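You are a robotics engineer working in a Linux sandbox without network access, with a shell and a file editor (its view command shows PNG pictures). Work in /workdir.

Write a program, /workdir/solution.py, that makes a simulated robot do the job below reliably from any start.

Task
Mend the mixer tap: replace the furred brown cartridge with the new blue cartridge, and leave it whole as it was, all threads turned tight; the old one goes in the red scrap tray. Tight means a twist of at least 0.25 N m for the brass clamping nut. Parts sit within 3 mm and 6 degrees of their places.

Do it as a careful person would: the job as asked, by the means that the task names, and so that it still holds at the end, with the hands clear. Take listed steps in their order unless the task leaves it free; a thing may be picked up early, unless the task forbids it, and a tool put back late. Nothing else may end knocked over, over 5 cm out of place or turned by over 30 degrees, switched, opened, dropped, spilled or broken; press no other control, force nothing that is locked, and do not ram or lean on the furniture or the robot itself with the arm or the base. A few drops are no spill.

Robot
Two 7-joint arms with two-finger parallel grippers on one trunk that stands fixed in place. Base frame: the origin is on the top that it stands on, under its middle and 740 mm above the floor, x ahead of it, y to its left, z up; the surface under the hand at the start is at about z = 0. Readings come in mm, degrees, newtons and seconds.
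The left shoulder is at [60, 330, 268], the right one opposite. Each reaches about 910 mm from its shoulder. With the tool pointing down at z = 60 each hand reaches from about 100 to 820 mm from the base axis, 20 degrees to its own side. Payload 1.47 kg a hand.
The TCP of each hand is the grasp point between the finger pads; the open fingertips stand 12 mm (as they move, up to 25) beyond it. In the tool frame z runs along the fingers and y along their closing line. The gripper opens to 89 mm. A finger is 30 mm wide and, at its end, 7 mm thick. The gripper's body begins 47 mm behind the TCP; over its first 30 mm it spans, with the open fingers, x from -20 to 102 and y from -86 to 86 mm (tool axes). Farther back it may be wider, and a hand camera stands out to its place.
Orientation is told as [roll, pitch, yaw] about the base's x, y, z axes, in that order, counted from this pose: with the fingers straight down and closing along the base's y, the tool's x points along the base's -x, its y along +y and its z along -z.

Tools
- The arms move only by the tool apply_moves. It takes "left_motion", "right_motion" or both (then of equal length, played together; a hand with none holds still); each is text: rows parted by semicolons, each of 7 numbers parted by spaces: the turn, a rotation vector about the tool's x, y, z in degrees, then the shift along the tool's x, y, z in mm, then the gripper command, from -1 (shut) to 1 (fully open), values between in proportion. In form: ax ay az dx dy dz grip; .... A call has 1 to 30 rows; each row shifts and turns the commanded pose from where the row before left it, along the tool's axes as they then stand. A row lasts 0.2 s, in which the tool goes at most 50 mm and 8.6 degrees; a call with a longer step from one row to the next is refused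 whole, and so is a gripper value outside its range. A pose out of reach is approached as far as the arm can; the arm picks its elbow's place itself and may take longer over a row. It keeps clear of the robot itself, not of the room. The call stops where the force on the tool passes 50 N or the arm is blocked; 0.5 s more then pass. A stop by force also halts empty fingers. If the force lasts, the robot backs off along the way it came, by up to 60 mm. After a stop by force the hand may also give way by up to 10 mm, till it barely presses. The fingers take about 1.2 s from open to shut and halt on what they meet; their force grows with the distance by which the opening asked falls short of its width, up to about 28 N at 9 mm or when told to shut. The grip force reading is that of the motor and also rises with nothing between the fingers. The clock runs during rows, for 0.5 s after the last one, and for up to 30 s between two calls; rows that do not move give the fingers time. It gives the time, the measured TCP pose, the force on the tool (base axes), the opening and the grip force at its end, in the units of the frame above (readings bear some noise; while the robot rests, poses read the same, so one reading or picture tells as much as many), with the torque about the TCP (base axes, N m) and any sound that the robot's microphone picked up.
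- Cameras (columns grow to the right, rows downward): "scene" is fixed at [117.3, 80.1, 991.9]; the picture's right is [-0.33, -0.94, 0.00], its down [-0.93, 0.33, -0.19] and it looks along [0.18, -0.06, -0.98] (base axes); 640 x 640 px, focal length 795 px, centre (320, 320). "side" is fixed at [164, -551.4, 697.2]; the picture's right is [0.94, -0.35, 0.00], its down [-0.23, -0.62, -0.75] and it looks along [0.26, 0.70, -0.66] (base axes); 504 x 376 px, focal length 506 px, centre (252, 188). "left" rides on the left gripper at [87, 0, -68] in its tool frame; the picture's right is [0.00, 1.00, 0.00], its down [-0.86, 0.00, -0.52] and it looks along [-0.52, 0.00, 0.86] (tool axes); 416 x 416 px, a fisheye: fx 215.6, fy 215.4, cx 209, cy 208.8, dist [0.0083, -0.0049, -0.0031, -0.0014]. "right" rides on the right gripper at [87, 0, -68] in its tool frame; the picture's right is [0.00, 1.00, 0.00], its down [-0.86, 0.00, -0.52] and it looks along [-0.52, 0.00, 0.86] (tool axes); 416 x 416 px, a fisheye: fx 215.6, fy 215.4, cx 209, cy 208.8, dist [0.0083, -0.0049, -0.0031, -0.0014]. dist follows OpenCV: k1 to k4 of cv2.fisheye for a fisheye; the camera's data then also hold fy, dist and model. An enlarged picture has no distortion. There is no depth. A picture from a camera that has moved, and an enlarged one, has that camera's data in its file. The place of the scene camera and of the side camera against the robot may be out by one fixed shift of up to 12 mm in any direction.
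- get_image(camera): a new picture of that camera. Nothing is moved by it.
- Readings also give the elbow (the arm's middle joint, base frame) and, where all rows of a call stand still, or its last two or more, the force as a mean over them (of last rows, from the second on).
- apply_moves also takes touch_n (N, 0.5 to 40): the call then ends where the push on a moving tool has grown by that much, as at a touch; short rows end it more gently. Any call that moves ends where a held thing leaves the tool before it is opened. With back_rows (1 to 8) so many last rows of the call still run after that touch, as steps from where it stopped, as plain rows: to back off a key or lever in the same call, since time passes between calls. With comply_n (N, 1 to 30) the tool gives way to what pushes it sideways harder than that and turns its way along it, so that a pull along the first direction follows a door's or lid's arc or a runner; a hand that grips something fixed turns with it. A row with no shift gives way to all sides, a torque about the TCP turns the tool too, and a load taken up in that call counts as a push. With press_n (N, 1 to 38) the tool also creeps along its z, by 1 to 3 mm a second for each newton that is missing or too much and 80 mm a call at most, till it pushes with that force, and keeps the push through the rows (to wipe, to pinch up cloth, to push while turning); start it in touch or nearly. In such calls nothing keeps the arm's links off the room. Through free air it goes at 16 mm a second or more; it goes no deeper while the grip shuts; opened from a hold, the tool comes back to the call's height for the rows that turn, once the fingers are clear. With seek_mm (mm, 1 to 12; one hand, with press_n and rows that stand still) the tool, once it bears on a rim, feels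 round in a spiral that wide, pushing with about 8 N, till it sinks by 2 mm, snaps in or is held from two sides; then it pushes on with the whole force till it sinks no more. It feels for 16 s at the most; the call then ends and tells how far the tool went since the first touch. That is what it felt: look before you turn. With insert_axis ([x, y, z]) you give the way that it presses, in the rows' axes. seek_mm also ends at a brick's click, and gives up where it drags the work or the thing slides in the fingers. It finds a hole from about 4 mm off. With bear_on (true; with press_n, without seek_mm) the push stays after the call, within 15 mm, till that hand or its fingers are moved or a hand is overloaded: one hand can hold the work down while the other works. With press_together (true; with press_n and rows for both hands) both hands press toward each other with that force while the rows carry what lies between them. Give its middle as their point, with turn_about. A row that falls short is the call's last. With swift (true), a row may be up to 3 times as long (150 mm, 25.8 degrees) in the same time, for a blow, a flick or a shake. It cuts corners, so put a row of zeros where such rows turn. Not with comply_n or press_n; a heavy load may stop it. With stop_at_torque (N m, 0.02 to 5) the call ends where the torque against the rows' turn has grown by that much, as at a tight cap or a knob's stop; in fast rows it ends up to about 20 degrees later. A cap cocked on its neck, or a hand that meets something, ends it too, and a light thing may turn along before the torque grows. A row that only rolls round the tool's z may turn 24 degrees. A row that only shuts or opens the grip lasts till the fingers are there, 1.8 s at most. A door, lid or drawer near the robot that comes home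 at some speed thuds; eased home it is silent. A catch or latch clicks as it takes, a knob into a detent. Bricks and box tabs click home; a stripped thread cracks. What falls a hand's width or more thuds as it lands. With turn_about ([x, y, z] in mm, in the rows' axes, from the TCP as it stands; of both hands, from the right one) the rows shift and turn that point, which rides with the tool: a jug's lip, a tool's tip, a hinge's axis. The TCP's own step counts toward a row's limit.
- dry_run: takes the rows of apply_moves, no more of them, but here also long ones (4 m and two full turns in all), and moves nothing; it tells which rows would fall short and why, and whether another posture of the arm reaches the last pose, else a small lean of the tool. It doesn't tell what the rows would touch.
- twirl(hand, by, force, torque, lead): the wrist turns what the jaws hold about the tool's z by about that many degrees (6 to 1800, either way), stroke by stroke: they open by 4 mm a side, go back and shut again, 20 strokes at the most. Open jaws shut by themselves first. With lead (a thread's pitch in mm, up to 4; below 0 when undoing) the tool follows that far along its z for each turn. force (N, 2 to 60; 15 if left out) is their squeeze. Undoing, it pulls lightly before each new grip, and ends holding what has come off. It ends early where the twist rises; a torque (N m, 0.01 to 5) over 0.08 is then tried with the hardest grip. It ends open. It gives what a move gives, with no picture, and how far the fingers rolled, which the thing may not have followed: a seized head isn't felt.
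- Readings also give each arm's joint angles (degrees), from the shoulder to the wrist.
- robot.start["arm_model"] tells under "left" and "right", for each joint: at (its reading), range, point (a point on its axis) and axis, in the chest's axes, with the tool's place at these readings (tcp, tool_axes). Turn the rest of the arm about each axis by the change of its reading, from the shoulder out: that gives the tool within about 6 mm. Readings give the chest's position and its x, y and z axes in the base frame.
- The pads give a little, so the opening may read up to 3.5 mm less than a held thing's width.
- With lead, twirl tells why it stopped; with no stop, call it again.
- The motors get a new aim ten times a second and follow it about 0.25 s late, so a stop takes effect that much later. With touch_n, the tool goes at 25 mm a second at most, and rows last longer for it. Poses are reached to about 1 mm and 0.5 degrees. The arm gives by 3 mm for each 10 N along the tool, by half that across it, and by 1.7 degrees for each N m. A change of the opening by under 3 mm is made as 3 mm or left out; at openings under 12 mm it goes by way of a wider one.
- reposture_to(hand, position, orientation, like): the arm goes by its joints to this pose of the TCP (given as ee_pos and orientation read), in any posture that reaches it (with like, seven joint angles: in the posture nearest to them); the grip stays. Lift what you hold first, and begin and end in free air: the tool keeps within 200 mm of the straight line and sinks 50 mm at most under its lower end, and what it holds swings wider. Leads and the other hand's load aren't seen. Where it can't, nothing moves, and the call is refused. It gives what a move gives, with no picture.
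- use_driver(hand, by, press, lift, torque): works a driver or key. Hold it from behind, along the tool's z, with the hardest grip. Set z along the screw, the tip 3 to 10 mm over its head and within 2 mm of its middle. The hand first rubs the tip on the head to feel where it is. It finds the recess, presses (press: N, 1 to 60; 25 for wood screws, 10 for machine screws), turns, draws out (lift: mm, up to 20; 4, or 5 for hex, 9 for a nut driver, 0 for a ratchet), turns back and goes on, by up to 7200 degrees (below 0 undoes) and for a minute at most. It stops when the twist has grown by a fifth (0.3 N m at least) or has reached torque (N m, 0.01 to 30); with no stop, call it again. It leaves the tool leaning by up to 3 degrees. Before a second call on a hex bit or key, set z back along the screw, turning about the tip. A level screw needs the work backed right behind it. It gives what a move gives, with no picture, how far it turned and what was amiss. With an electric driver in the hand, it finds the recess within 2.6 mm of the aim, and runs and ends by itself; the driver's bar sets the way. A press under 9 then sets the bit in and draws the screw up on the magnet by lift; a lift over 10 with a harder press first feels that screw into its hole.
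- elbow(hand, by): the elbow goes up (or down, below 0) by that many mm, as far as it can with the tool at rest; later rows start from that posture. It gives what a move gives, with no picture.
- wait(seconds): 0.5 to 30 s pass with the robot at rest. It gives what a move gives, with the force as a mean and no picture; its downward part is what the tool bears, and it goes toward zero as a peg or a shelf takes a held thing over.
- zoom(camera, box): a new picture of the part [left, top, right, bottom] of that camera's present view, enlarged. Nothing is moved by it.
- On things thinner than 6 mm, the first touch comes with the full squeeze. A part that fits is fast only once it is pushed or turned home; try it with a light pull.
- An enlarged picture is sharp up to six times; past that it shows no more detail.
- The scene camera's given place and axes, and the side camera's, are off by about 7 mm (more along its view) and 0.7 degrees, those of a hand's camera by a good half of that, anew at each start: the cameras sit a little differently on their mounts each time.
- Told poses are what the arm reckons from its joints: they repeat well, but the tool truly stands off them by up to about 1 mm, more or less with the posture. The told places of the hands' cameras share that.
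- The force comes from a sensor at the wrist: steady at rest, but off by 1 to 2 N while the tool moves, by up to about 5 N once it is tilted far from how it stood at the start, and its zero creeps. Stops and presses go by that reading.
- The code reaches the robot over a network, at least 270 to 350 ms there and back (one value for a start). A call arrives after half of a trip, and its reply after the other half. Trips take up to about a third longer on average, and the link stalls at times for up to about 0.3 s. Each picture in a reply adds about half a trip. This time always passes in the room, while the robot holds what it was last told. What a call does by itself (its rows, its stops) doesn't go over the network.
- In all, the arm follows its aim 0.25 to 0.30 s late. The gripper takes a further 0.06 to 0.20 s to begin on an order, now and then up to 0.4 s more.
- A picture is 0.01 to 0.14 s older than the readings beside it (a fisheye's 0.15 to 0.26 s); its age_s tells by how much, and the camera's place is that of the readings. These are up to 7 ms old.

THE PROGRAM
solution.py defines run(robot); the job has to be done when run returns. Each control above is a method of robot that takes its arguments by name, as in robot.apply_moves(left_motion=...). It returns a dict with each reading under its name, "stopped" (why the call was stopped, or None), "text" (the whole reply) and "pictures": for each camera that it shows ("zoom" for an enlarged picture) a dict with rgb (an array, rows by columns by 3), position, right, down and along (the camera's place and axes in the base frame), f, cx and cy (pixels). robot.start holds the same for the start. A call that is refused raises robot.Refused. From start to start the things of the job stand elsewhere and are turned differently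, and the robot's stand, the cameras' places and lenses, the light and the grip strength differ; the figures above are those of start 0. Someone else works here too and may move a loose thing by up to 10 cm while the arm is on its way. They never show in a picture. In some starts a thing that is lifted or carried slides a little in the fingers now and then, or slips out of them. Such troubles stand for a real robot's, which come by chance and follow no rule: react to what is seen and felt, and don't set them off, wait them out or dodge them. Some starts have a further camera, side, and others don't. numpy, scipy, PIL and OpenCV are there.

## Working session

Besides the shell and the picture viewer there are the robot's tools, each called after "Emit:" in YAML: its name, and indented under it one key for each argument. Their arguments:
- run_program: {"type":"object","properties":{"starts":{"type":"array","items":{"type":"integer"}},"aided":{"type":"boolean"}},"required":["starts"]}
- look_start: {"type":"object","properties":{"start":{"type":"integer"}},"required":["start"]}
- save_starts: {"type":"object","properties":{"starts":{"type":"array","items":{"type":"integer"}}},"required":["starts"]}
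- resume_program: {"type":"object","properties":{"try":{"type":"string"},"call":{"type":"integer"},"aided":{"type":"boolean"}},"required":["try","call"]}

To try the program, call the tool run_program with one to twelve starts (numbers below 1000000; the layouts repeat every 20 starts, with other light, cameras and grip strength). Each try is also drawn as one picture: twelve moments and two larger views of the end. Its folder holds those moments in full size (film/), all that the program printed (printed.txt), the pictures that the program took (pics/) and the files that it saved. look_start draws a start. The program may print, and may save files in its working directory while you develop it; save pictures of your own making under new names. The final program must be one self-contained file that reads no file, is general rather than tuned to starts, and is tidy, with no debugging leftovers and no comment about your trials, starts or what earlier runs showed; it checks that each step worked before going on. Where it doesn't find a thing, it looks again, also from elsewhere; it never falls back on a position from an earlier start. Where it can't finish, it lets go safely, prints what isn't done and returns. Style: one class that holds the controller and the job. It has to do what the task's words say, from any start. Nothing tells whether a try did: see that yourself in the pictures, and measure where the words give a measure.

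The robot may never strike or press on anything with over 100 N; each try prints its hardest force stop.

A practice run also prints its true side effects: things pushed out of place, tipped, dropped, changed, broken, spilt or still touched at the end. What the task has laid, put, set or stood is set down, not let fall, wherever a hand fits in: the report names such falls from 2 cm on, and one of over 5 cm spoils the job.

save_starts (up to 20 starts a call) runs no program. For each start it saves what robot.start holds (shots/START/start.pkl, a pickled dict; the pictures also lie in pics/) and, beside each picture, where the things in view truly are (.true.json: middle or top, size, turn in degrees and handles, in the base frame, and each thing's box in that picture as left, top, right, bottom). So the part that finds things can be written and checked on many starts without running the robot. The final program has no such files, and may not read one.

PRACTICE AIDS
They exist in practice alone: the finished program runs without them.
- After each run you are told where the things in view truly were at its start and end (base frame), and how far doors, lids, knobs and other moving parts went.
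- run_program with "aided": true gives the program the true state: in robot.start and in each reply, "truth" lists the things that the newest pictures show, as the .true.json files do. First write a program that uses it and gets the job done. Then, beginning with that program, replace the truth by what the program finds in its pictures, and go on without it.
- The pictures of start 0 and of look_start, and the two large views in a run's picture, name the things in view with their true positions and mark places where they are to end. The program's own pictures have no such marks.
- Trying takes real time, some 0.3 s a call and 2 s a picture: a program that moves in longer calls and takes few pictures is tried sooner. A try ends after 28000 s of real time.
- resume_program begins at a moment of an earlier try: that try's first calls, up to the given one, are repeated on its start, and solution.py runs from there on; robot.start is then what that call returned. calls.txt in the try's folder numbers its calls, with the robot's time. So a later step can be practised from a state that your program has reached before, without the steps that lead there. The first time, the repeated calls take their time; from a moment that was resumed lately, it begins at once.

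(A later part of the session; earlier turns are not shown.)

```bash
cd /workdir/src; cat a_geometry.py
```

```text
"""Mends a mixer tap: takes it apart, swaps the furred cartridge for the new one and builds it up again.

The left arm does the work and its hand camera the looking. Things are found by laying the edges of their
models on the edges in the pictures. Lengths are in mm and angles in degrees. A placement is a 4 x 4 matrix;
a stance is the hand's (x, y, z, roll, pitch, yaw). In the hand's frame z runs from the fingertips to the wrist,
y along the closing line, and the camera stands out toward -x. A part's frame has its origin in the middle of
its foot, z along its axis and x toward its key or arm.
"""
from contextlib import suppress
from functools import lru_cache
from types import SimpleNamespace

import cv2
import numpy as np
from numpy.linalg import inv, norm
from scipy.ndimage import distance_transform_edt, gaussian_filter1d, maximum_filter1d
from scipy.optimize import least_squares
from scipy.spatial import ConvexHull
from scipy.spatial.transform import Rotation


# ---------------------------------------------------------------- placements

def unit(v):
    return v / np.maximum(norm(v, axis=-1, keepdims=True), 1e-9)


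def pose(at=(0, 0, 0), roll=0.0, pitch=0.0, yaw=0.0):
    """A placement from a point and turns about the fixed x, y and z."""
    m = np.eye(4)
    m[:3, :3] = Rotation.from_euler('xyz', [roll, pitch, yaw], degrees=True).as_matrix()
    m[:3, 3] = at
    return m


def place(m, points):
    return np.asarray(points, float) @ m[:3, :3].T + m[:3, 3]


def nudge(at, pivot, change):
    """A placement after a shift and a turn about the pivot, both along the base axes."""
    m = np.eye(4)
    m[:3, :3] = Rotation.from_rotvec(change[3:], degrees=True).as_matrix()
    m[:3, 3] = pivot + change[:3] - m[:3, :3] @ pivot
    return m @ at


def frame(stance):
    return pose(stance[:3], *stance[3:])


def stance_of(m):
    """The stance of a hand placement, with the yaw inside the wrist's range."""
    roll, pitch, yaw = Rotation.from_matrix(m[:3, :3]).as_euler('xyz', degrees=True)
    return np.array([*m[:3, 3], roll, pitch, (yaw + 30) % 360 - 30])


def raised(stance, by):
    return np.asarray(stance, float) + [0, 0, by, 0, 0, 0]


def tilt_of(m):
    return float(np.degrees(np.arccos(np.clip(m[2, 2], -1, 1))))


def yaw_of(m):
    return float(np.degrees(np.arctan2(m[1, 0], m[0, 0])))


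def is_near(a, b, mm, degrees):
    """Whether two stances agree within a distance and a turn."""
    error = inv(frame(a)) @ frame(b)
    return norm(error[:3, 3]) < mm and Rotation.from_matrix(error[:3, :3]).magnitude() < np.radians(degrees)


def lattice(reach, step):
    """Shifts on a grid that fills the given reach along x, y and z."""
    lines = [np.arange(-int(r / step), int(r / step) + 1) * step for r in reach]
    return np.stack(np.meshgrid(*lines), 3).reshape(-1, 3).astype(float)


# ---------------------------------------------------------------- models

def lathe(profile, sides=48):
    """The rings of a turned solid; the (radius, height) profile runs out along its foot, up and in."""
    angle = np.arange(sides) * 2 * np.pi / sides
    return np.array([np.stack([r * np.cos(angle), r * np.sin(angle), np.full(sides, z)], 1) for r, z in profile])


def rounded(radius, start, inner, top):
    """A quarter ellipse in a profile, from the side wall to the top."""
    return [(inner + (radius - inner) * np.cos(a), start + (top - start) * np.sin(a))
            for a in np.linspace(0, np.pi / 2, 9)]


def hexagon(rings, which):
    """A turned solid with some of its rings drawn out to hexagons."""
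    angle = np.degrees(np.arctan2(rings[0, :, 1], rings[0, :, 0]))
    rings[which, :, :2] /= np.cos(np.radians(angle % 60 - 30))[:, None]
    return rings


def block(x, y, z):
    """The rings of a box with the given ranges."""
    rim = np.array([(y[1], z[0]), (y[1], z[1]), (y[0], z[1]), (y[0], z[0])], float)
    middle = np.tile(rim.mean(0), (4, 1))
    return np.array([np.c_[np.full(4, at), ring] for ring, at in zip((middle, rim, rim, middle), np.repeat(x, 2))])


def mesh(solids, mirror=False, mark=None):
    """The faces of some solids, and short pieces of all their edges with the normals on either side.

    A mirror is chrome; a mark is the (points, tint) of a small patch of another colour."""
    faces, normals, edges = [], [], []
    for rings in solids:
        beside = np.roll(rings, -1, 1)
        quads = np.stack([rings[:-1], beside[:-1], beside[1:], rings[1:]], 2)
        normal = unit(np.cross(quads[:, :, 2] - quads[:, :, 0], quads[:, :, 3] - quads[:, :, 1]))
        faces.append(quads.reshape(-1, 4, 3))
        normals.append(normal.reshape(-1, 3))
        edges.append(np.stack([rings[:-1], beside[:-1], np.roll(normal, 1, 0), normal], 2).reshape(-1, 4, 3))
        edges.append(np.stack([rings[:-1], rings[1:], np.roll(normal, 1, 1), normal], 2).reshape(-1, 4, 3))
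    edges = np.concatenate(edges)
    span = edges[:, 1] - edges[:, 0]
    count = np.ceil(norm(span, axis=1) / 2.0).astype(int)
    which = np.repeat(np.arange(len(edges)), count)
    share = np.concatenate([(np.arange(n) + 0.5) / n for n in count if n])
    corners, sides = edges[:, 0], edges[which, 2:]
    return SimpleNamespace(
        solids=solids, mirror=mirror, mark=mark, faces=np.concatenate(faces), normals=np.concatenate(normals),
        sides=sides, points=corners[which] + span[which] * share[:, None], steps=span[which] / count[which, None],
        sharp=np.sum(sides[:, 0] * sides[:, 1], 1) < 0.85, hull=corners[ConvexHull(corners).vertices],
        middle=(corners.min(0) + corners.max(0)) / 2, size=np.ptp(corners, axis=0))


def pinches(width, low, high, turns=range(0, 360, 15), axis=np.eye(4)):
    """Ways for the pads to meet a part along a stretch of an axis: a frame with y across, width and length."""
    return [(axis @ pose([0, 0, (low + high) / 2], yaw=turn), width, high - low) for turn in turns]


GREY, BRASS, RED = (0.03, -0.1), (0.21, -0.78), (0.85, -0.1)


def cartridge(title, tint):
    return SimpleNamespace(
        title=title, tint=tint, clarity=0.62, seat=74, entry=4, period=360, width=21, tips=42, press=5, poke=None,
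        shape=mesh([lathe([(0, 0), (15, 0), (15, 35), (10.5, 35), (10.5, 62), (0, 62)]),
                    block((-4.5, 4.5), (-4.5, 4.5), (62, 78.1)), block((14.5, 18.4), (-3.25, 3.25), (9.7, 34.3))],
                   mark=(np.array([(16.7, 0, 34.4), (18.5, 0, 30), (18.5, 0, 24)]), RED)),
        lean=9, rests=[(0, 0, 1), (1, 0, 0), (1, 1.7, 0), (1, -1.7, 0), (-1, 1.7, 0), (-1, -1.7, 0)],
        pinches=pinches(21, 36, 62) + pinches(30, 2, 34))


# tint: colour as log(red / green), log(blue / green).   clarity: how strong its edges usually show.
# seat: height of its foot in the tap.   entry: the most that it stands above that once it has gone on.
# period: the turn after which it looks the same.   width, tips: opening and fingertip height in the plain grip.
# press: force that takes it home.   poke: opening at which the fingertips can push a snap fit from above.
# lean: the tilt from which it still falls onto its foot.   rests: where "up" may be when it lies loose.
LEVER_ARM = pose([0, 0, 20], pitch=90)
PARTS = {
    'cap': SimpleNamespace(
        title='lever cap', tint=GREY, clarity=0.68, seat=162, entry=3.5, period=15, width=19, tips=2.5, press=18,
        shape=mesh([lathe([*rounded(6, 0, 0, 7)[::-1], (9.5, 0), (9.5, 12), (7.5, 14), (0, 14)])]),
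        poke=0, lean=30, rests=[(0, 0, 1), (0, 0, -1), (1, 0, 0)], pinches=pinches(19, 0, 12)),
    'lever': SimpleNamespace(
        title='lever', tint=GREY, clarity=0.5, seat=137, entry=6, period=360, width=41.5, tips=4, press=28,
        shape=mesh([lathe([(0, 0), (20.9, 0), *rounded(20.9, 19.8, 15.5, 24.9), (5, 24.9), (5, 30), (4, 31), (0, 31)]),
                    block((15, 76.8), (-8.1, 8.1), (16.5, 22.5))],
                   mirror=True, mark=(lathe([(2, 31.1), (5.1, 28.5)], 6).reshape(-1, 3), BRASS)),
        poke=14, lean=30,
        rests=[(0, 0, 1), (-0.17, 1, 0), (-0.17, -1, 0), (-0.12, 0, -1), (-0.08, 0.47, -0.88), (-0.08, -0.47, -0.88)],
        pinches=pinches(41.5, 0, 20) + pinches(18, 26, 70, (0, 180), LEVER_ARM)
        + pinches(7, 26, 70, (90, 270), LEVER_ARM)),
    'ring': SimpleNamespace(
        title='limit ring', tint=(0.16, -1.14), clarity=0.66, seat=123, entry=4, period=15, width=36, tips=2, press=3,
        shape=mesh([lathe([(11.9, 0), (17.25, 0), (18, 0.75), (18, 11.25), (17.25, 12), (11.9, 12), (11.15, 11.25),
                           (11.15, 0.75), (11.9, 0)])]),
        poke=None, lean=45, rests=[(0, 0, 1), (1, 0, 0)], pinches=pinches(36, 0, 12)),
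    'dome': SimpleNamespace(
        title='dome cover', tint=GREY, clarity=0.53, seat=82, entry=7, period=15, width=55, tips=16, press=24,
        shape=mesh([lathe([(25.2, 0), (27.7, 0), *rounded(27.7, 34.4, 21.3, 40.5), (11.85, 41.1), (11.85, 37),
                           (25.2, 37), (25.2, 0)])], mirror=True),
        poke=26, lean=25, rests=[(0, 0, 1), (0, 0, -1), (1, 0, 0)], pinches=pinches(55, 0, 34)),
    'nut': SimpleNamespace(
        title='clamping nut', tint=BRASS, clarity=0.66, seat=86, entry=11, period=60, width=42.5, tips=6, press=4,
        shape=mesh([hexagon(lathe([(19.5, 0), (21.4, 0), (21.4, 24), (21.3, 24), (21.3, 28.4), (20.6, 29.1), (12, 29.1),
                                   (11.3, 28.4), *rounded(19.5, 20, 11.3, 26)[::-1], (19.5, 0)]), [1, 2])]),
        poke=None, lean=28, rests=[(0, 0, 1), (0, 0, -1), (0, 1, 0)],
        pinches=pinches(42.5, 0, 24, range(0, 360, 60)) + pinches(49, 0, 24, range(30, 360, 60))),
    'old': cartridge('old cartridge', (0.24, -0.41)),
    'new': cartridge('new cartridge', (-0.37, 0.43)),
}
COVERS = ('cap', 'lever', 'ring', 'dome', 'nut')
PITCH, THREAD = 1.5, 4.5

BODY = [block((-60.5, 56.8), (-64.6, 64.6), (10, 22)),
        lathe([(0, 22), (27.4, 22), (27.4, 82.5), (18.65, 82.5), (18.65, 94.3), (16, 94.3), (16, 74), (0, 74)]),
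        place(pose([99.5, 0, 74], pitch=-7), block((-80, 0), (-10, 10), (-18, 0)))]
PLATE = mesh(BODY[:1])
TRAY = mesh([block((-55, 55), (-45, 45), (0, 4)),
             *(block(x, (-45, 45), (0, 30)) for x in ((-55, -50), (50, 55))),
             *(block((-55, 55), y, (0, 30)) for y in ((-45, -40), (40, 45)))])


@lru_cache(maxsize=None)
def tap_shape(stack):
    """The tap's body with the given (name, yaw) parts in their seats."""
    seated = [place(pose([0, 0, PARTS[name].seat], yaw=yaw), solid)
              for name, yaw in stack for solid in PARTS[name].shape.solids]
    return mesh(BODY + seated)


def fingertip(gap):
    """How far the fingertips stand beyond the TCP."""
    return float(np.interp(gap, [0, 20, 30, 40, 50, 60, 75, 89], [25, 25.7, 25.3, 24.6, 23.3, 21.4, 17.5, 12.3]))


@lru_cache(maxsize=None)
def pads(gap):
    return mesh([block((-15.5, 15.5), (y, y + 7), (-fingertip(gap), 45)) for y in (gap / 2, -gap / 2 - 7)])


@lru_cache(maxsize=None)
def hand_points(gap):
    """Points that fill the fingers, the gripper's body, its camera and the wrist."""
    half, end = gap / 2, -fingertip(gap)
    boxes = [((-15.5, 15.5), (half, half + 7), (end, 45), 5),
             ((-12, 12), (half + 7, half + 14), (end + 13, 45), 7),
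             ((-13, 13), (half + 14, half + 22), (end + 40, end + 95), 9),
             ((-13, 13), (half + 22, half + 36), (end + 52, end + 95), 9),
             ((-13, 13), (half + 36, half + 50), (end + 64, end + 95), 9),
             ((-21, 21), (0, 50), (47, 80), 10), ((-30, 30), (0, 50), (80, 120), 14),
             ((-38, 38), (0, 50), (120, 205), 16), ((32, 57), (0, 17), (85, 125), 12),
             ((-106, -68), (0, 15), (50, 90), 10), ((-68, -20), (0, 12), (70, 100), 12),
             ((-65, 65), (0, 65), (205, 340), 22)]
    side = np.concatenate([
        np.stack(np.meshgrid(*(np.linspace(a, b, int((b - a) / step) + 2) for a, b in ranges)), 3).reshape(-1, 3)
        for *ranges, step in boxes])
    return np.concatenate([side, side * [1, -1, 1]])


@lru_cache(maxsize=None)
def hand_hull(gap):
    points = hand_points(gap)
    return points[ConvexHull(points).vertices]


# ---------------------------------------------------------------- pictures

def make_view(picture, mend=np.eye(4)):
    """A picture with its camera's placement, mended by a correction in the camera's own axes."""
    at = pose(picture['position'])
    at[:3, :3] = Rotation.from_matrix(np.array([picture['right'], picture['down'], picture['along']]).T).as_matrix()
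    rgb = np.asarray(picture['rgb'], np.float32)
    level = cv2.GaussianBlur(np.log(rgb + 12), (0, 0), 1.0)
    return SimpleNamespace(
        at=at @ mend, tone=cv2.GaussianBlur(np.log(rgb + 25), (0, 0), 0.8), tint=level[..., ::2] - level[..., 1:2],
        size=np.array(rgb.shape[1::-1]), focal=np.array([picture['f'], picture.get('fy', picture['f'])]),
        centre=np.array([picture['cx'], picture['cy']]) - 0.5,
        dist=picture['dist'] if picture.get('model') == 'fisheye' else None)


def project(view, points):
    local = (np.asarray(points, float) - view.at[:3, 3]) @ view.at[:3, :3]
    if view.dist is None:
        return view.centre + view.focal * local[..., :2] / np.maximum(local[..., 2:], 1e-6)
    angle = np.arctan2(norm(local[..., :2], axis=-1), local[..., 2])
    bent = np.maximum(angle * np.polyval([*view.dist[::-1], 1], angle ** 2), 0.9 * angle)
    return view.centre + view.focal * unit(local[..., :2]) * bent[..., None]


def sample(image, pixels):
    pixels = pixels.astype(np.float32)
    return cv2.remap(image, pixels[..., 0], pixels[..., 1], cv2.INTER_LINEAR, borderMode=cv2.BORDER_REPLICATE)


def hidden(shape, at, eye, points):
    """Which of the points a shape at this placement hides from the eye."""
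    eye, points = place(inv(at), eye), place(inv(at), points)
    rays = (points - eye).astype(np.float32)
    depth = np.sum((shape.faces[:, 0] - eye) * shape.normals, 1).astype(np.float32)
    faces, normals, depth = shape.faces[depth < 0] - eye, shape.normals[depth < 0], depth[depth < 0]
    walls = np.cross(faces, np.roll(faces, -1, 1)).astype(np.float32)
    covered = depth > (rays - 0.8 * unit(rays)) @ normals.T.astype(np.float32)
    for k in range(4):
        covered &= rays @ walls[:, k].T <= 0
    return covered.any(1)


def outline(shape, at, view, others=()):
    """Points and steps along the edges of a shape that show in a view; in chrome the horizon is one of them."""
    eye = view.at[:3, 3]
    gaze = unit(place(inv(at), eye) - shape.points)
    facing = np.einsum('nkj,nj->nk', shape.sides, gaze)
    front = facing > 0
    keep = (front[:, 0] != front[:, 1]) | (shape.sharp & front[:, 0])
    if shape.mirror:
        skyward = (2 * facing[..., None] * shape.sides - gaze[:, None]) @ at[2, :3] > -0.1
        keep |= front[:, 0] & (skyward[:, 0] != skyward[:, 1])
    points, steps = place(at, shape.points[keep]), shape.steps[keep] @ at[:3, :3].T
    for other, other_at in [(shape, at), *others]:
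        seen = ~hidden(other, other_at, eye, points)
        if seen.sum() > 8:
            points, steps = points[seen], steps[seen]
    return points, steps


def edge_profiles(view, points, steps, reach):
    """How much like an edge the picture looks at each pixel across the given edge pieces."""
    pixels = project(view, points)
    along = project(view, points + steps) - pixels
    across = unit(along)[:, ::-1] * [1, -1]
    line = pixels[:, None] + across[:, None] * np.arange(-reach, reach + 1)[:, None]
    tones = sum(sample(view.tone, line + k * unit(along)[:, None]) for k in (-3, -1, 1, 3)) / 4
    slope = norm(np.gradient(tones, axis=1), axis=2)
    crest = np.maximum(slope - gaussian_filter1d(slope, 3.0, axis=1), 0)
    inside = np.all((line > 1) & (line < view.size - 2), 2)
    return crest / (crest + 0.02) * inside, across, norm(along, axis=1) * inside[:, reach]


def leeway(shifts, turns, axes=np.eye(4)):
    """The likely errors of a guess along and about some axes, each as a row of a shift and a turn."""
    sizes = np.array([*shifts, *turns], float)
    return (np.kron(np.eye(2), axes[:3, :3].T) * sizes[:, None])[sizes > 0]


def mark_shows(shape, at, views):
    """The share of a shape's mark that is seen where it should be."""
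    if shape.mark is None:
        return 0.0
    points, hits = place(at, shape.mark[0]), []
    for view in views:
        tinted = norm(sample(view.tint, project(view, points)[None])[0] - shape.mark[1], axis=1) < 0.45
        hits += list(tinted[~hidden(shape, at, view.at[:3, 3], points)])
    return sum(hits) / max(len(hits), 1)


def fit(shape, at, views, freedom, others=()):
    """Lays a shape's edges on those in the views, within the freedom. Gives their strength and the placement."""
    rng = np.random.default_rng(0)
    total = np.zeros(len(freedom))
    for spread in (1.0, 0.4, 0.15):
        pivot = place(at, shape.middle)
        seen = []
        for view in views:
            points, steps = outline(shape, at, view, others)
            moves = freedom[:, None, :3] + np.cross(np.radians(freedom[:, None, 3:]), points - pivot)
            seen.append((view, points, steps, (project(view, points + moves * 0.01) - project(view, points)) * 100))
        scale = np.sqrt(np.mean(np.concatenate([np.sum(flow ** 2, (0, 2)) for *_, flow in seen])) / 2)
        reach = int(np.clip(3 * spread * scale, 8, 90))
        rows = []
        for view, points, steps, flow in seen:
            profile, across, length = edge_profiles(view, points, steps, reach)
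            rows.append((profile, np.sum(flow * across, 2).T,
                         length * norm(points - view.at[:3, 3], axis=1) / view.focal[0]))
        profile, gain, length = (np.concatenate(column) for column in zip(*rows))
        weight = length / max(length.sum(), 50.0)
        mean, cover = np.zeros(len(freedom)), np.eye(len(freedom)) * spread ** 2
        for _ in range(9):
            blur = 0.3 * np.sqrt(np.mean(np.sum(gain @ cover * gain, 1)))
            soft = gaussian_filter1d(maximum_filter1d(profile, 1 + 2 * int(blur / 2), axis=1), max(blur, 0.3), axis=1)
            tries = rng.multivariate_normal(mean, cover, 400)
            grid = np.stack(np.broadcast_arrays(tries @ gain.T + reach, np.arange(len(gain))), 2)
            worth = sample(soft.astype(np.float32), grid) @ weight - 0.002 * np.sum((tries + total) ** 2, 1)
            best = tries[np.argsort(-worth)[:40]]
            mean, cover = best.mean(0), 0.8 * np.atleast_2d(np.cov(best.T)) + 0.2 * cover
        total += mean
        at = nudge(at, pivot, mean @ freedom)
    return float(worth.max()) + 0.12 * mark_shows(shape, at, views), at


def best_fits(shape, guesses, views, freedom, others=()):
    """The fits from several guesses, the strongest first."""
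    return sorted((fit(shape, at, views, freedom, others) for at in guesses), key=lambda item: -item[0])


def edge_maps(view, slack):
    """Edge strength for eight directions, stacked one below the other and widened by some pixels."""
    du, dv = np.gradient(view.tone, axis=1), np.gradient(view.tone, axis=0)
    size = 1 + 2 * int(slack)
    maps = []
    for angle in np.arange(8) * np.pi / 8:
        c, s = np.cos(angle), np.sin(angle)
        slope = norm(du * c + dv * s, axis=2) - norm(dv * c - du * s, axis=2)
        crest = np.maximum(slope - cv2.GaussianBlur(np.maximum(slope, 0), (0, 0), 3.0), 0)
        strength = cv2.GaussianBlur((crest / (crest + 0.03)).astype(np.float32), (0, 0), 0.7)
        strength = cv2.GaussianBlur(cv2.dilate(strength, np.ones((size, size))), (0, 0), 0.3 + slack / 2)
        strength[[0, -1]] = strength[:, [0, -1]] = 0
        maps.append(strength)
    return np.concatenate(maps)


def sweep(shape, guesses, view, shifts, step, others=()):
    """Tries each guess at each shift, which lie a step apart; gives their best places, the strongest first."""
    distance = norm(place(guesses[0], shape.middle) - view.at[:3, 3])
    maps = edge_maps(view, 0.5 * step * view.focal[0] / distance)
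    found = []
    for at in guesses:
        points, steps = outline(shape, at, view, others)
        along = project(view, points + steps) - project(view, points)
        run = np.cumsum(norm(along, axis=1))
        pick = np.searchsorted(run, (np.arange(120) + 0.5) / 120 * run[-1])
        pixels = np.clip(project(view, points[pick] + shifts[:, None]), 0, view.size - 1)
        pixels[..., 1] += np.round(np.arctan2(-along[pick, 0], along[pick, 1]) * 8 / np.pi) % 8 * view.size[1]
        worth = sample(maps, pixels).mean(1)
        at = pose(shifts[worth.argmax()]) @ at
        found.append((worth.max() + 0.12 * mark_shows(shape, at, [view]), at))
    return [at for _, at in sorted(found, key=lambda item: -item[0])]


def has_tint(part, at, view):
    """Whether a fair share of a part's model lies on its colour."""
    pixels = project(view, place(at, part.shape.points[::7]))
    return np.percentile(norm(sample(view.tint, pixels[None])[0] - part.tint, axis=1), 10) < 0.27


def lying_fits(part, spot, yaw, floors, view, others):
    """Fits of a part near a spot, in each way that it can lie on floors of some heights; the strongest first."""
    shape, guesses = part.shape, []
    for rest in part.rests:
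        lying = pose()
        lying[:3, :3] = Rotation.align_vectors([0, 0, 1], rest)[0].as_matrix()
        lying[:3, 3] = -np.array([*place(lying, shape.middle)[:2], place(lying, shape.hull)[:, 2].min()])
        turns = yaw + np.arange(0, part.period if rest[:2] == (0, 0) else 360, 15)
        tries = [pose([*spot, floor], yaw=turn) @ lying for floor in floors for turn in turns]
        guesses += sweep(shape, tries, view, lattice((39, 39, 0), 3), 3)[:4]
    found = best_fits(shape, guesses, [view], leeway((2, 2, 1), (3, 3, 5)), others)
    return [at for worth, at in found if found[0][0] > 0.45 * part.clarity and has_tint(part, at, view)]


# ---------------------------------------------------------------- maps of the top

CELL = 2.0
GRID = np.stack(np.meshgrid(np.arange(-80, 760, CELL), np.arange(-460, 740, CELL), indexing='ij'), 2)
BOARD_TOP = 10.0


def cells(points):
    index = np.round((np.asarray(points)[..., :2] - GRID[0, 0]) / CELL).astype(int)
    return tuple(np.moveaxis(np.clip(index, 0, np.array(GRID.shape[:2]) - 1), -1, 0))


def level_pixels(view, z):
    """The pixel of each map cell at a height, and whether it shows in the wide view above the fingers."""
    pixels = project(view, np.dstack([GRID, np.full(GRID.shape[:2], z)]))
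    return pixels, (norm(pixels - view.centre, axis=2) < 0.49 * view.size[0]) & (pixels[..., 1] < 0.6 * view.size[1])


def covered_by(view, things):
    """The pixels of a view that some (shape, placement) things take up."""
    mask = np.zeros(view.size[::-1], np.uint8)
    for shape, at in things:
        for solid in shape.solids:
            corners = project(view, place(at, solid.reshape(-1, 3)))
            cv2.fillConvexPoly(mask, cv2.convexHull(np.round(corners).astype(np.int32)), 1)
    return cv2.dilate(mask, np.ones((7, 7))).astype(np.float32)


def largest_box(mask):
    """The placement and the sides, the longer along x, of the rectangle round a map's largest patch."""
    mask = cv2.morphologyEx(mask.astype(np.uint8), cv2.MORPH_OPEN, np.ones((4, 4)))
    count, labels, stats, _ = cv2.connectedComponentsWithStats(mask)
    if count < 2:
        return np.eye(4), np.zeros(2)
    patch = labels == 1 + stats[1:, cv2.CC_STAT_AREA].argmax()
    centre, sides, turn = cv2.minAreaRect(GRID[patch].astype(np.float32))
    return pose([*centre, 0], yaw=turn + 90 * (sides[0] < sides[1])), np.array(sorted(sides)[::-1])


def within(at, sides):
    """The map cells inside a rectangle."""
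    return np.all(np.abs((GRID - at[:2, 3]) @ at[:2, :2]) < np.asarray(sides) / 2, 2)


def heights(shape, at):
    """The height of a shape's top over each map cell, a little widened."""
    faces = place(at, shape.faces[shape.normals @ at[2, :3] > 0.02])
    tops = faces[..., 2].max(1)
    corners = np.stack(cells(faces)[::-1], 2).astype(np.int32)
    layer = np.zeros(GRID.shape[:2], np.float32)
    for k in np.argsort(tops):
        cv2.fillConvexPoly(layer, corners[k], float(tops[k]))
    return cv2.dilate(layer, np.ones((3, 3)))


def headroom(points, relief):
    """How far the lowest of some points stays above a map of heights."""
    return float(np.min(points[:, 2] - relief[cells(points)]))


def hover(shape, at, relief):
    """How far a shape's lowest points are above the floor under them; below 0 if they are sunk in it."""
    corners = place(at, shape.hull)
    lowest = corners[:, 2].min()
    return float(lowest - np.median(relief[cells(corners[corners[:, 2] < lowest + 3])]))


def settled(shape, at, relief):
    """A placement without the small errors that would have it hover, sink in or stand askew on a level floor."""
    if abs(hover(shape, at, relief)) > 3:
        return at
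    floor = place(at, shape.hull)[:, 2].min() - hover(shape, at, relief)
    if tilt_of(at) < 5:
        at = pose(at[:3, 3], yaw=yaw_of(at))
    return pose([0, 0, floor - place(at, shape.hull)[:, 2].min()]) @ at


def peaks(score, apart, least, most):
    """The places of a map's highest peaks that lie some way apart."""
    score, found = score.copy(), []
    while len(found) < most and score.max() > least:
        found.append(GRID[np.unravel_index(score.argmax(), score.shape)])
        score[norm(GRID - found[-1], axis=2) < apart] = -np.inf
    return found


# ---------------------------------------------------------------- grips

LEANS = np.array([(roll, pitch) for roll in range(-60, 61, 5) for pitch in range(-25, 76, 5)], float)


def opening(width):
    return int(round(width)) + 16


def plain_grip(part, turn):
    """A part's placement in a hand that holds it from straight above; at no turn its x faces the camera."""
    return pose([0, 0, -fingertip(part.width) - part.tips], yaw=180 + turn)


def best_lean(part, grasp, width):
    """The hand's roll and pitch that set a held part down nearest to upright, and how poor that is.

    A part that can't be brought near enough for its weight to stand it up is laid on its side."""
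    x, y, z = grasp[:3, 2]
    exact = np.degrees([np.arctan2(y, z), -np.arcsin(np.clip(x, -1, 1))])
    leans = np.vstack([np.clip(exact, LEANS.min(0), LEANS.max(0)), LEANS])
    roll, pitch = np.radians(leans).T
    ups = np.stack([-np.sin(pitch), np.cos(pitch) * np.sin(roll), np.cos(pitch) * np.cos(roll)])
    lowest = (place(grasp, part.shape.hull[::3]) @ ups).min(0)
    drop = np.maximum(lowest + 1 - (hand_hull(opening(width)) @ ups).min(0), 0)
    tilt = np.degrees(np.arccos(np.clip(grasp[:3, 2] @ ups, -1, 1)))
    kind = np.min([1.5 * (tilt / part.lean) ** 2, 5 + ((tilt - 88) / 10) ** 2, 10 + ((tilt - 180) / 30) ** 2], 0)
    cost = (kind + 0.3 * drop + 0.06 * (place(grasp, part.shape.middle) @ ups - lowest)
            + (leans[:, 0] / 70) ** 2 + (leans[:, 1] / 90) ** 2)
    return float(cost.min()), leans[cost.argmin()]


def other_grips(part, at, rng):
    """Grips from all sides on a part as it lies, as (part in hand, width), the best for standing it up first."""
    floor = place(at, part.shape.hull)[:, 2].min()
    found = []
    for _ in range(6000):
        across, width, length = part.pinches[rng.integers(len(part.pinches))]
        towards = across @ pose(pitch=rng.uniform(0, 360))
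        up = (at @ towards)[2, :3]
        if up[2] < 0.25 or abs(up[1]) > 0.8 or up[0] > 0.45:
            continue
        end = fingertip(width)
        for side, depth in rng.uniform((-22, -10), (22, 30), (3, 2)):
            grasp = inv(towards @ pose([side, 0, end - depth]))
            line = place(grasp @ across, np.outer(np.arange(-length / 2, length / 2, 0.5), [0, 0, 1]))
            cover = 0.5 * np.sum((np.abs(line[:, 0]) < 14.5) & (line[:, 2] > 1.5 - end) & (line[:, 2] < 25))
            if cover < 3 or place(at @ inv(grasp), hand_hull(opening(width)))[:, 2].min() < floor + 1.5:
                continue
            x, y, z = place(grasp, part.shape.points[::5]).T
            if np.any((z > 42) | ((np.abs(x) < 17.5) & (z > -end - 2) & (np.abs(y) > width / 2 + 1))):
                continue
            cost = best_lean(part, grasp, width)[0] + 8 / cover + up[0] ** 2 / 2 + up[1] ** 2
            found.append((cost, grasp, width))
    return [(grasp, width) for _, grasp, width in sorted(found, key=lambda item: item[0])]
```

```bash
cd /workdir/src; sed -n 1,420p b_class.py
```

```text
# ---------------------------------------------------------------- the job

OPEN = 89
TOOL = np.diag([-1.0, 1.0, -1.0, 1.0])
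SHOULDER = np.array([60.0, 330.0])
RIGHT_REST = np.array([250.0, -420.0, 420.0])
READY, POSTURE = [360, 260, 420], [65, -42, -30, 115, -20, 100, -140]
LOOKOUTS = np.array([(370, 110, 340, 0, 0, 0), (300, -60, 340, 0, 0, 90), (320, 380, 340, 0, 0, 90)], float)
TIGHT = 0.45


class TapMender:
    """Controls the robot and does the job.

    A LookupError means that a try failed and is to be made anew; a RuntimeError that the job can't go on."""

    def __init__(self, robot):
        self.robot = robot
        self.rng = np.random.default_rng(0)
        self.reading = robot.start
        self.seen = np.array([*self.reading['left_ee_pos'], *self.reading['left_orientation']])
        self.aim = self.seen.copy()
        self.gap = OPEN
        self.lens = None
        self.mend = np.eye(4)
        self.lookouts = []
        self.bare = self.ground = np.zeros(GRID.shape[:2], np.float32)
        self.board = None
        self.tap = None
        self.tray = None
        self.stack = dict.fromkeys(('old', *COVERS), 0)
        self.places = {}
        self.held = None
        self.grasp = None
        self.fallen = set()
        self.nut_yaw = 0.0

    # ------------------------------------------------------------ moving

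    def rows(self, start, end, count):
        frames = [frame(stance) for stance in np.linspace(start, end, count + 1)]
        steps = [TOOL @ inv(a) @ b @ TOOL for a, b in zip(frames, frames[1:])]
        return [[*Rotation.from_matrix(step[:3, :3]).as_rotvec(degrees=True), *step[:3, 3]] for step in steps]

    @staticmethod
    def motion(rows, gap):
        return '; '.join(' '.join(f'{value:.4f}' for value in (*row, 2 * gap / OPEN - 1)) for row in rows)

    def play(self, rows, end, **options):
        """Runs rows that lead to a stance and follows where the arm's aim then is; gives why they stopped."""
        reply = self.reading = self.robot.apply_moves(left_motion=self.motion(rows, self.gap), **options)
        self.seen = np.array([*reply['left_ee_pos'], *reply['left_orientation']])
        middle = (self.aim[5] + end[5]) / 2
        self.seen[5] = middle + (self.seen[5] - middle + 180) % 360 - 180
        error = self.seen - end
        gain = np.where(np.abs(error) > (1.2, 1.2, 1.2, 0.8, 0.8, 0.8), 1.0, (0.35, 0.35, 0.35, 0.2, 0.2, 0.2))
        if norm(reply['left_force']) > 4 and not reply['stopped']:
            gain[:3] = 0
        if reply['stopped'] or 'press_n' in options:
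            gain[0 if 'comply_n' in options else 2:3] = 1
        self.aim = end + gain * error
        if self.held:
            self.check_held()
        return reply['stopped']

    def check_held(self):
        """Raises a LookupError if the held part is gone from the fingers."""
        if 'left the tool' in (self.reading['stopped'] or ''):
            self.reading = {**self.robot.wait(seconds=1.5), 'stopped': self.reading['stopped']}
        if self.reading['left_finger_gap'] < 3:
            name = self.let_loose()
            self.fallen.add(name)
            self.move(raised(self.aim, 30), step=15)
            raise LookupError(f'the {PARTS[name].title} slipped out of the fingers')

    def move(self, to, step=40.0, **options):
        """Goes straight to a stance in rows of some length; gives why it was stopped."""
        while True:
            span = to - self.aim
            count = int(max(norm(span[:3]) / step, np.abs(span[3:]).sum() / 8.3)) + 1
            now = min(count, 30)
            end = self.aim + span * now / count
            stopped = self.play(self.rows(self.aim, end, now), end, **options)
            if stopped and 'left the tool' in stopped:
                continue
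            if stopped or now == count:
                return stopped

    def spin(self, by, rise=0.0, step=15.0, **options):
        """Turns the hand about its own axis, counter-clockwise seen from above."""
        count = min(int(np.ceil(abs(by) / step)), 30)
        rows = [[0, 0, -by / count, 0, 0, -rise / count]] * count
        return self.play(rows, self.aim + [0, 0, rise, 0, 0, by], **options)

    def jaws(self, gap):
        self.gap = gap
        self.play([[0] * 6], self.aim)

    def press(self, force):
        """Pushes along the hand's axis; tells whether something was heard to snap home."""
        self.play([[0] * 6] * 8, self.aim, press_n=force)
        return 'snap' in self.reading['text']

    def load(self):
        """The force on the hand and the torque about its TCP."""
        return np.array([self.reading['left_force'], self.reading['left_ft_torque']])

    def swept(self, stance, gap=None):
        """Points of the hand, and of what it holds, at a stance."""
        points = hand_points(int(self.reading['left_finger_gap']) if gap is None else gap)
        if self.held:
            points = np.concatenate([points, place(self.grasp, PARTS[self.held].shape.points[::9])])
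        return place(frame(stance), points)

    def route(self, to):
        """Stances that lead up, over everything on the way and down to a stance; the hand goes far only upright."""
        way = [self.aim, to]
        far = not is_near(self.aim, raised(to, self.aim[2] - to[2]), 40, 20)
        if far and max(tilt_of(frame(stance)) for stance in way) > 26:
            way[1:1] = [stance * [1, 1, 1, 0, 0, 1] for stance in way]
        relief = np.maximum(self.relief(), 75)
        height = 20 + max(stance[2] - headroom(self.swept(stance), relief)
                          for a, b in zip(way, way[1:]) for stance in np.linspace(a, b, 30))
        stances = [self.aim, *(raised(stance, max(height - stance[2], 0)) for stance in way), to]
        return [b for a, b in zip(stances, stances[1:]) if np.abs(b - a).max() > 0.5]

    def reaches(self, to, *further):
        """Whether the arm can follow the route to a stance and go on from there, without turning its wrist over."""
        if frame(to)[:2, 2] @ unit(SHOULDER - to[:2]) > 0.35:
            return False
        stances = [self.aim, *self.route(to), *further]
        rows = [row for a, b in zip(stances, stances[1:])
                for row in self.rows(a, b, 2 + int(np.abs(b - a)[3:].max() / 30))]
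        return not rows or 'fall short' not in self.robot.dry_run(left_motion=self.motion(rows, self.gap))['text']

    def travel(self, to, gap=None):
        """Follows the route to a stance, gently when loaded; an empty hand takes on a new opening on the way."""
        for stance in self.route(to):
            upward = norm(stance[:2] - self.aim[:2]) < 5 and stance[2] > self.aim[2]
            if gap is not None and not upward:
                self.gap = gap
            if self.move(stance, step=(14 if upward else 25) if self.held else 40):
                raise LookupError('the hand met something on its way')
            if not is_near(self.seen, stance, 10, 5):
                raise LookupError('the arm fell short')
        if gap is not None and abs(self.reading['left_finger_gap'] - gap) > 4:
            self.jaws(gap)

    def clear_right_arm(self):
        right = frame([*self.reading['right_ee_pos'], *self.reading['right_orientation']]) @ TOOL
        way = place(inv(right), RIGHT_REST)
        count = int(norm(way) / 45) + 1
        self.robot.apply_moves(right_motion=self.motion([[0, 0, 0, *way / count]] * count, OPEN))

    def get_ready(self):
        """Brings the arm high over the top, in a posture with room for its wrist."""
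        self.move(raised(self.aim, max(READY[2] - self.aim[2], 0)))
        with suppress(self.robot.Refused):
            self.reading = self.robot.reposture_to(hand='left', position=READY, orientation=[0, 0, 0], like=POSTURE)
            self.seen = stance_of(frame([*self.reading['left_ee_pos'], *self.reading['left_orientation']]))
            self.aim = self.seen.copy()

    # ------------------------------------------------------------ what is where

    def things(self, without=None):
        """The (shape, placement) of the tap, the tray and the loose parts, as far as they are known."""
        things = [(PARTS[name].shape, at) for name, at in self.places.items() if name != without]
        if self.tap is not None:
            things.append((tap_shape(tuple(self.stack.items())), self.tap))
        if self.tray is not None:
            things.append((TRAY, self.tray))
        return things

    def relief(self, without=None, ground=None):
        """The height of whatever stands on each map cell."""
        layers = [heights(shape, at) for shape, at in self.things(without)]
        return np.max([self.ground if ground is None else ground, *layers], 0)

    def stack_top(self):
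        return tap_shape(tuple(self.stack.items())).hull[:, 2].max()

    def over_tap(self, at):
        x, y, z = place(inv(self.tap), at[:3, 3])
        return np.hypot(x, y) < 35 and z > 60

    def let_loose(self):
        """Notes that the held part now lies about where the hand has it."""
        name, self.held = self.held, None
        self.places[name] = frame(self.seen) @ self.grasp
        return name

    def free_spots(self):
        """Places on the board with the most room round them."""
        taken = (self.relief() > BOARD_TOP + 1) | ~self.board | (norm(GRID - SHOULDER, axis=2) < 255)
        room = np.minimum(distance_transform_edt(~taken) * CELL, 65)
        return peaks(room - 0.04 * norm(GRID - self.tap[:2, 3], axis=2), 45, 15, 8)

    # ------------------------------------------------------------ looking

    def look(self):
        picture = self.robot.get_image(camera='left')['pictures']['left']
        self.lens = make_view(picture)
        self.lens.mount = inv(frame(self.seen)) @ self.lens.at
        return make_view(picture, self.mend)

    def look_closely(self, point, radius):
        """An enlarged view of what lies round a point."""
        self.lens.at = frame(self.seen) @ self.lens.mount @ self.mend
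        half = np.clip(self.lens.focal[0] * np.arctan(radius / norm(point - self.lens.at[:3, 3])), 35, 130)
        centre = np.clip(project(self.lens, point), half + 1, self.lens.size - half - 1)
        box = [int(value) for value in (*(centre - half), *(centre + half))]
        return make_view(self.robot.zoom(camera='left', box=box)['pictures']['zoom'], self.mend)

    def stand_over(self, spot, name=None, yaw=None, aside=0, apart=False):
        """Brings the hand over a spot so that its camera has a free sight of it.

        With aside the hand stands that far beyond the spot; with apart it looks from another side than now."""
        relief, sight = self.relief(), self.relief(without=name)
        wish = np.clip(self.aim[5] if yaw is None else yaw, 15, 285)
        options = []
        for turn in range(15, 300, 15):
            for beyond in (aside, 85 - aside):
                stance = np.array([*place(pose(spot, yaw=turn), [beyond, 0, 0])[:2], spot[2] + 100, 0, 0, turn])
                stance = raised(stance, max(20 - headroom(self.swept(stance), np.maximum(relief, 75)), 0))
                eye = (frame(stance) @ self.lens.mount)[:3, 3]
                blocked = headroom(np.linspace(spot, eye, 40)[5:], sight) < 0
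                same_side = apart and abs((turn - self.aim[5] + 180) % 360 - 180) < 70
                cost = stance[2] + 0.1 * abs(turn - wish) + 200 * blocked + 400 * same_side + 25 * (beyond != aside)
                options.append((cost, stance))
        for _, stance in sorted(options, key=lambda option: option[0])[:24]:
            if self.reaches(stance):
                self.travel(stance, None if self.held else OPEN)
                return True
        return False

    def spot_tap(self):
        """Finds the tap roughly, from the first lookout that shows it."""
        shape = tap_shape(tuple(self.stack.items()))
        for stance in LOOKOUTS:
            self.travel(stance)
            view = self.look()
            guesses = [pose([*stance[:2], 0], yaw=yaw) for yaw in range(0, 360, 12)]
            guesses = sweep(shape, guesses, view, lattice((200, 260, 0), 7), 7)[:4]
            worth, at = best_fits(shape, guesses, [view], leeway((5, 5, 8), (0, 0, 4)))[0]
            if worth > 0.35:
                self.tap = pose([*at[:2, 3], 0], yaw=yaw_of(at))
                return
        raise RuntimeError('the tap was not found')

    def tap_stance(self, turn=0.0, height=225.0):
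        """The stance over the tap; at no turn the camera is on the side of the spout."""
        return stance_of(self.tap @ pose([0, 0, height], yaw=180 + turn))

    def sight(self, shape, foot, radius):
        """Where the camera is told to be, and where it sees the top of a piece of the tap, in its own axes."""
        guess, others = self.tap @ pose([0, 0, foot]), self.things()
        view = self.look_closely(place(guess, shape.middle), radius)
        guess = sweep(shape, [guess], view, lattice((22, 22, 0), 1.2), 1.2, others)[0]
        at = fit(shape, guess, [view], leeway((2, 2, 3), (0, 0, 1)), others)[1]
        return view.at @ inv(self.mend), place(inv(view.at) @ at, [0, 0, shape.hull[:, 2].max()])

    def calibrate(self):
        """Finds how the camera truly sits on the hand, from views of the tap's cap and plate from five sides."""
        targets = [(PARTS['cap'].shape, PARTS['cap'].seat, 36), (PLATE, 0, 100)]
        tops = np.array([(0, 0, foot + shape.hull[:, 2].max()) for shape, foot, _ in targets])
        for _ in range(3):
            sights = []
            for x, z, *turns in ((0, 225, 0, 0, 0), (0, 225, 0, 0, 100), (0, 225, 0, 0, 200),
                                 (0, 235, 0, -20, 200), (40, 260, 15, 0, 100)):
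                self.travel(np.array([self.tap[0, 3] + x, self.tap[1, 3], z, *turns]))
                sights += [(k, *self.sight(*target)) for k, target in enumerate(targets)]

            def misses(x):
                mend, feet = frame(x[:6]), x[6:].reshape(2, 3)
                errors = np.array([place(inv(told @ mend), feet[k] + tops[k]) - seen for k, told, seen in sights])
                rays = unit(np.array([seen for *_, seen in sights]))
                errors -= 0.7 * rays * np.sum(errors * rays, 1, keepdims=True)
                return np.r_[errors.ravel() / 0.2, x[:3] / 6, x[3:6] / 0.6, x[8] / 0.5, (feet[1] - feet[0]) / 0.4]

            result = least_squares(misses, np.r_[np.zeros(6), self.tap[:3, 3], self.tap[:3, 3]], loss='cauchy', f_scale=3)
            self.mend, self.tap = frame(result.x[:6]), pose(result.x[6:9], yaw=yaw_of(self.tap))
            self.robot.say('== CAL', result.x.round(2).tolist(), result.fun[:30].reshape(-1, 3).T); self.robot.cal = sights
            if np.sum(np.abs(result.fun[:3 * len(sights)]) > 5) < 4:
                return
        raise RuntimeError('the hand camera could not be calibrated')

    def survey(self):
        """Maps the board and what stands about it, and keeps the views for telling later what has changed."""
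        for stance in LOOKOUTS:
            self.travel(stance)
            self.lookouts.append((stance, self.look()))
        maps = []
        for _, view in self.lookouts:
            pixels, shows = level_pixels(view, BOARD_TOP / 2)
            rough = norm(view.tone - cv2.GaussianBlur(view.tone, (0, 0), 3), axis=2)
            maps.append((sample(view.tint, pixels), sample(rough, pixels) < 0.06, shows))

        def plain(near):
            """The cells that some view shows smooth and in the usual colour of the given ones."""
            return np.any([shows & smooth & (norm(tint - np.median(tint[near & shows], 0), axis=2) < 0.04)
                           for tint, smooth, shows in maps if np.any(near & shows)], 0)

        at, sides = largest_box(plain(within(self.tap, (190, 400)) & ~within(self.tap, (220, 180))))
        self.board = within(at, sides + 6)
        table = plain(within(at, sides + 160) & ~within(at, sides + 30)) | within(at, sides + 16)
        self.bare = BOARD_TOP * self.board.astype(np.float32)
        for centre, radius in (((0, 0), 62), (SHOULDER, 75), (SHOULDER * [1, -1], 75)):
            self.bare[norm(GRID - centre, axis=2) < radius] = 110
        self.ground = self.bare
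        self.tray = next(filter(lambda at: at is not None, (self.tray_in(view) for _, view in self.lookouts)), None)
        if self.tray is not None:
            table |= within(self.tray, TRAY.size[:2] + 50)
        shown = np.any([shows for *_, shows in maps], 0)
        clutter = cv2.morphologyEx((shown & ~table).astype(np.uint8), cv2.MORPH_OPEN, np.ones((21, 21)))
        clutter = (cv2.morphologyEx(clutter, cv2.MORPH_CLOSE, np.ones((21, 61))) > 0) & ~self.board
        heaps = np.minimum(1.5 * CELL * distance_transform_edt(clutter), 90)
        # Beyond the board's far edge room is left for a pale sheet that leans back and hardly shows against the top.
        beyond = (GRID - at[:2, 3]) @ at[:2, 1] * np.sign(at[0, 1]) - sides[1] / 2
        self.ground = np.max([self.bare, heaps, np.minimum(1.5 * (beyond - 15), 280)], 0).astype(np.float32)

    def tray_in(self, view):
        """The tray's placement, if a wide view shows the whole of it."""
        pixels, shows = level_pixels(view, BOARD_TOP + 25)
        red, blue = np.moveaxis(sample(view.tint, pixels) - RED, 2, 0)
        at, sides = largest_box(shows & (red > -0.4) & (np.abs(blue) < 0.25))
        if np.abs(sides - TRAY.size[:2]).max() > 20:
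            return None
        return pose([0, 0, min(self.bare[within(at, sides - 20)].max(), BOARD_TOP)]) @ at

    def find_tray(self):
        """Measures the tray from straight above it."""
        lookouts = list(LOOKOUTS)
        for _ in range(8):
            last = self.tray
            if last is None or not self.stand_over(last[:3, 3] + [0, 0, 50], aside=85):
                if not lookouts:
                    break
                self.travel(lookouts.pop(0))
            self.tray = self.tray_in(self.look())
            if last is not None and self.tray is not None and norm(self.tray[:2, 3] - last[:2, 3]) < 25:
                return
        if self.tray is None:
            raise LookupError('the tray was not found')

    def measure_tap(self):
        """Measures the tap from where the hand is over it; gives the view."""
        shape = tap_shape(tuple(self.stack.items()))
        others = [(PARTS[name].shape, at) for name, at in self.places.items() if self.over_tap(at)]
        if self.held:
            others.append((PARTS[self.held].shape, frame(self.seen) @ self.grasp))
        view = self.look_closely(place(self.tap, [0, 0, 0.6 * self.stack_top() + 25]), 62)
        for reach, turns in ((8, [0]), (40, range(-24, 25, 6))):
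            guesses = [self.tap @ pose(yaw=turn) for turn in turns]
            guesses = sweep(shape, guesses, view, lattice((reach, reach, 0), reach / 16), reach / 16)[:3]
            freedom = leeway((1.5, 1.5, 0), (0, 0, 1 + reach / 20))
            worth, at = best_fits(shape, [self.tap, *guesses], [view], freedom, others)[0]
            if worth > 0.35:
                break
        if worth < 0.25:
            self.spot_tap()
            raise LookupError('the tap was not where it had been')
        self.tap = at
        return view

    def find_on_tap(self, name):
        """The placement of a part that sits somewhere on the tap's stem, or None."""
        part = PARTS[name]
        self.travel(self.tap_stance(), OPEN)
        views = [self.measure_tap()]
        others = [(tap_shape(tuple(self.stack.items())), self.tap)]
        turns = np.arange(0, part.period, 15)
        swivel = 5 * (len(turns) > 1)
        seats = [self.tap @ pose([0, 0, part.seat], yaw=turn) for turn in turns]
        seats = seats[:1] + sweep(part.shape, seats, views[0], np.zeros((1, 3)), 2, others)[:4]
        worth, at = best_fits(part.shape, seats, views, leeway((0.6, 0.6, 2), (0.5, 0.5, swivel)), others)[0]
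        if worth > 0.85 * part.clarity:
            return at
        span = (self.stack_top() - part.seat) / 2
        halfway = self.tap @ pose([0, 0, part.seat + span])
        tilts = [np.eye(4)] + [pose(yaw=side) @ pose(pitch=13) @ pose(yaw=-side) for side in range(0, 360, 60)]
        guesses = [halfway @ tilt @ pose(yaw=turn) for tilt in tilts for turn in turns]
        guesses = sweep(part.shape, guesses, views[0], lattice((6, 6, span + 4), 2), 2)[:6]
        self.travel(self.tap_stance(90))
        views.append(self.look_closely(place(halfway, [0, 0, part.shape.middle[2]]), 62))
        worth, at = best_fits(part.shape, [at, *guesses], views, leeway((2, 2, 3), (4, 4, swivel)), others)[0]
        return at if worth > 0.6 * part.clarity and has_tint(part, at, views[0]) else None

    def examine(self, name, spot, yaw=180.0):
        """Looks for a part near a spot, from two sides; gives how well it shows and its placement, or None."""
        part, shape = PARTS[name], PARTS[name].shape
        relief = self.relief(name, self.bare)
        others = [(other, at) for other, at in self.things(without=name) if norm(at[:2, 3] - spot) < 150]
        around = relief[cells(spot + lattice((20, 20, 0), 10)[:, :2])]
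        levels, counts = np.unique(np.minimum(np.round(around / 2) * 2, 40), return_counts=True)
        floors = levels[np.argsort(-counts)[:2]]
        centre = np.array([*spot, floors[0] + shape.size.min() / 2])
        if not self.stand_over(centre, name, stance_of(pose(yaw=yaw + 180))[5]):
            return 0.0, None
        for _ in range(3):
            views = [self.look_closely(centre, norm(shape.size) / 2 + 35)]
            guesses = lying_fits(part, centre[:2], yaw, floors, views[0], others)[:8]
            if not guesses:
                return 0.0, None
            aimed, centre = centre, place(guesses[0], shape.middle)
            if norm(centre[:2] - aimed[:2]) < 20:
                break
        if self.stand_over(centre, name, apart=True):
            views.append(self.look_closely(centre, norm(shape.size) / 2 + 15))
            depths = np.outer(np.arange(-18, 30, 1.5), unit(views[0].at[:3, 3] - centre))
            guesses += sweep(shape, guesses, views[1], depths, 1.5)[:4]

        def credit(found):
            worth, at = found
            return worth + 0.04 * (tilt_of(at) < 10) - np.clip(0.03 * (abs(hover(shape, at, relief)) - 3), 0, 0.15)

        at = max(best_fits(shape, guesses, views, leeway((2, 2, 3), (5, 5, 5)), others), key=credit)[1]
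        found = fit(shape, at, views, leeway((1, 1, 1), (3, 3, 3)), others)
        return credit(found), settled(shape, found[1], relief)
```

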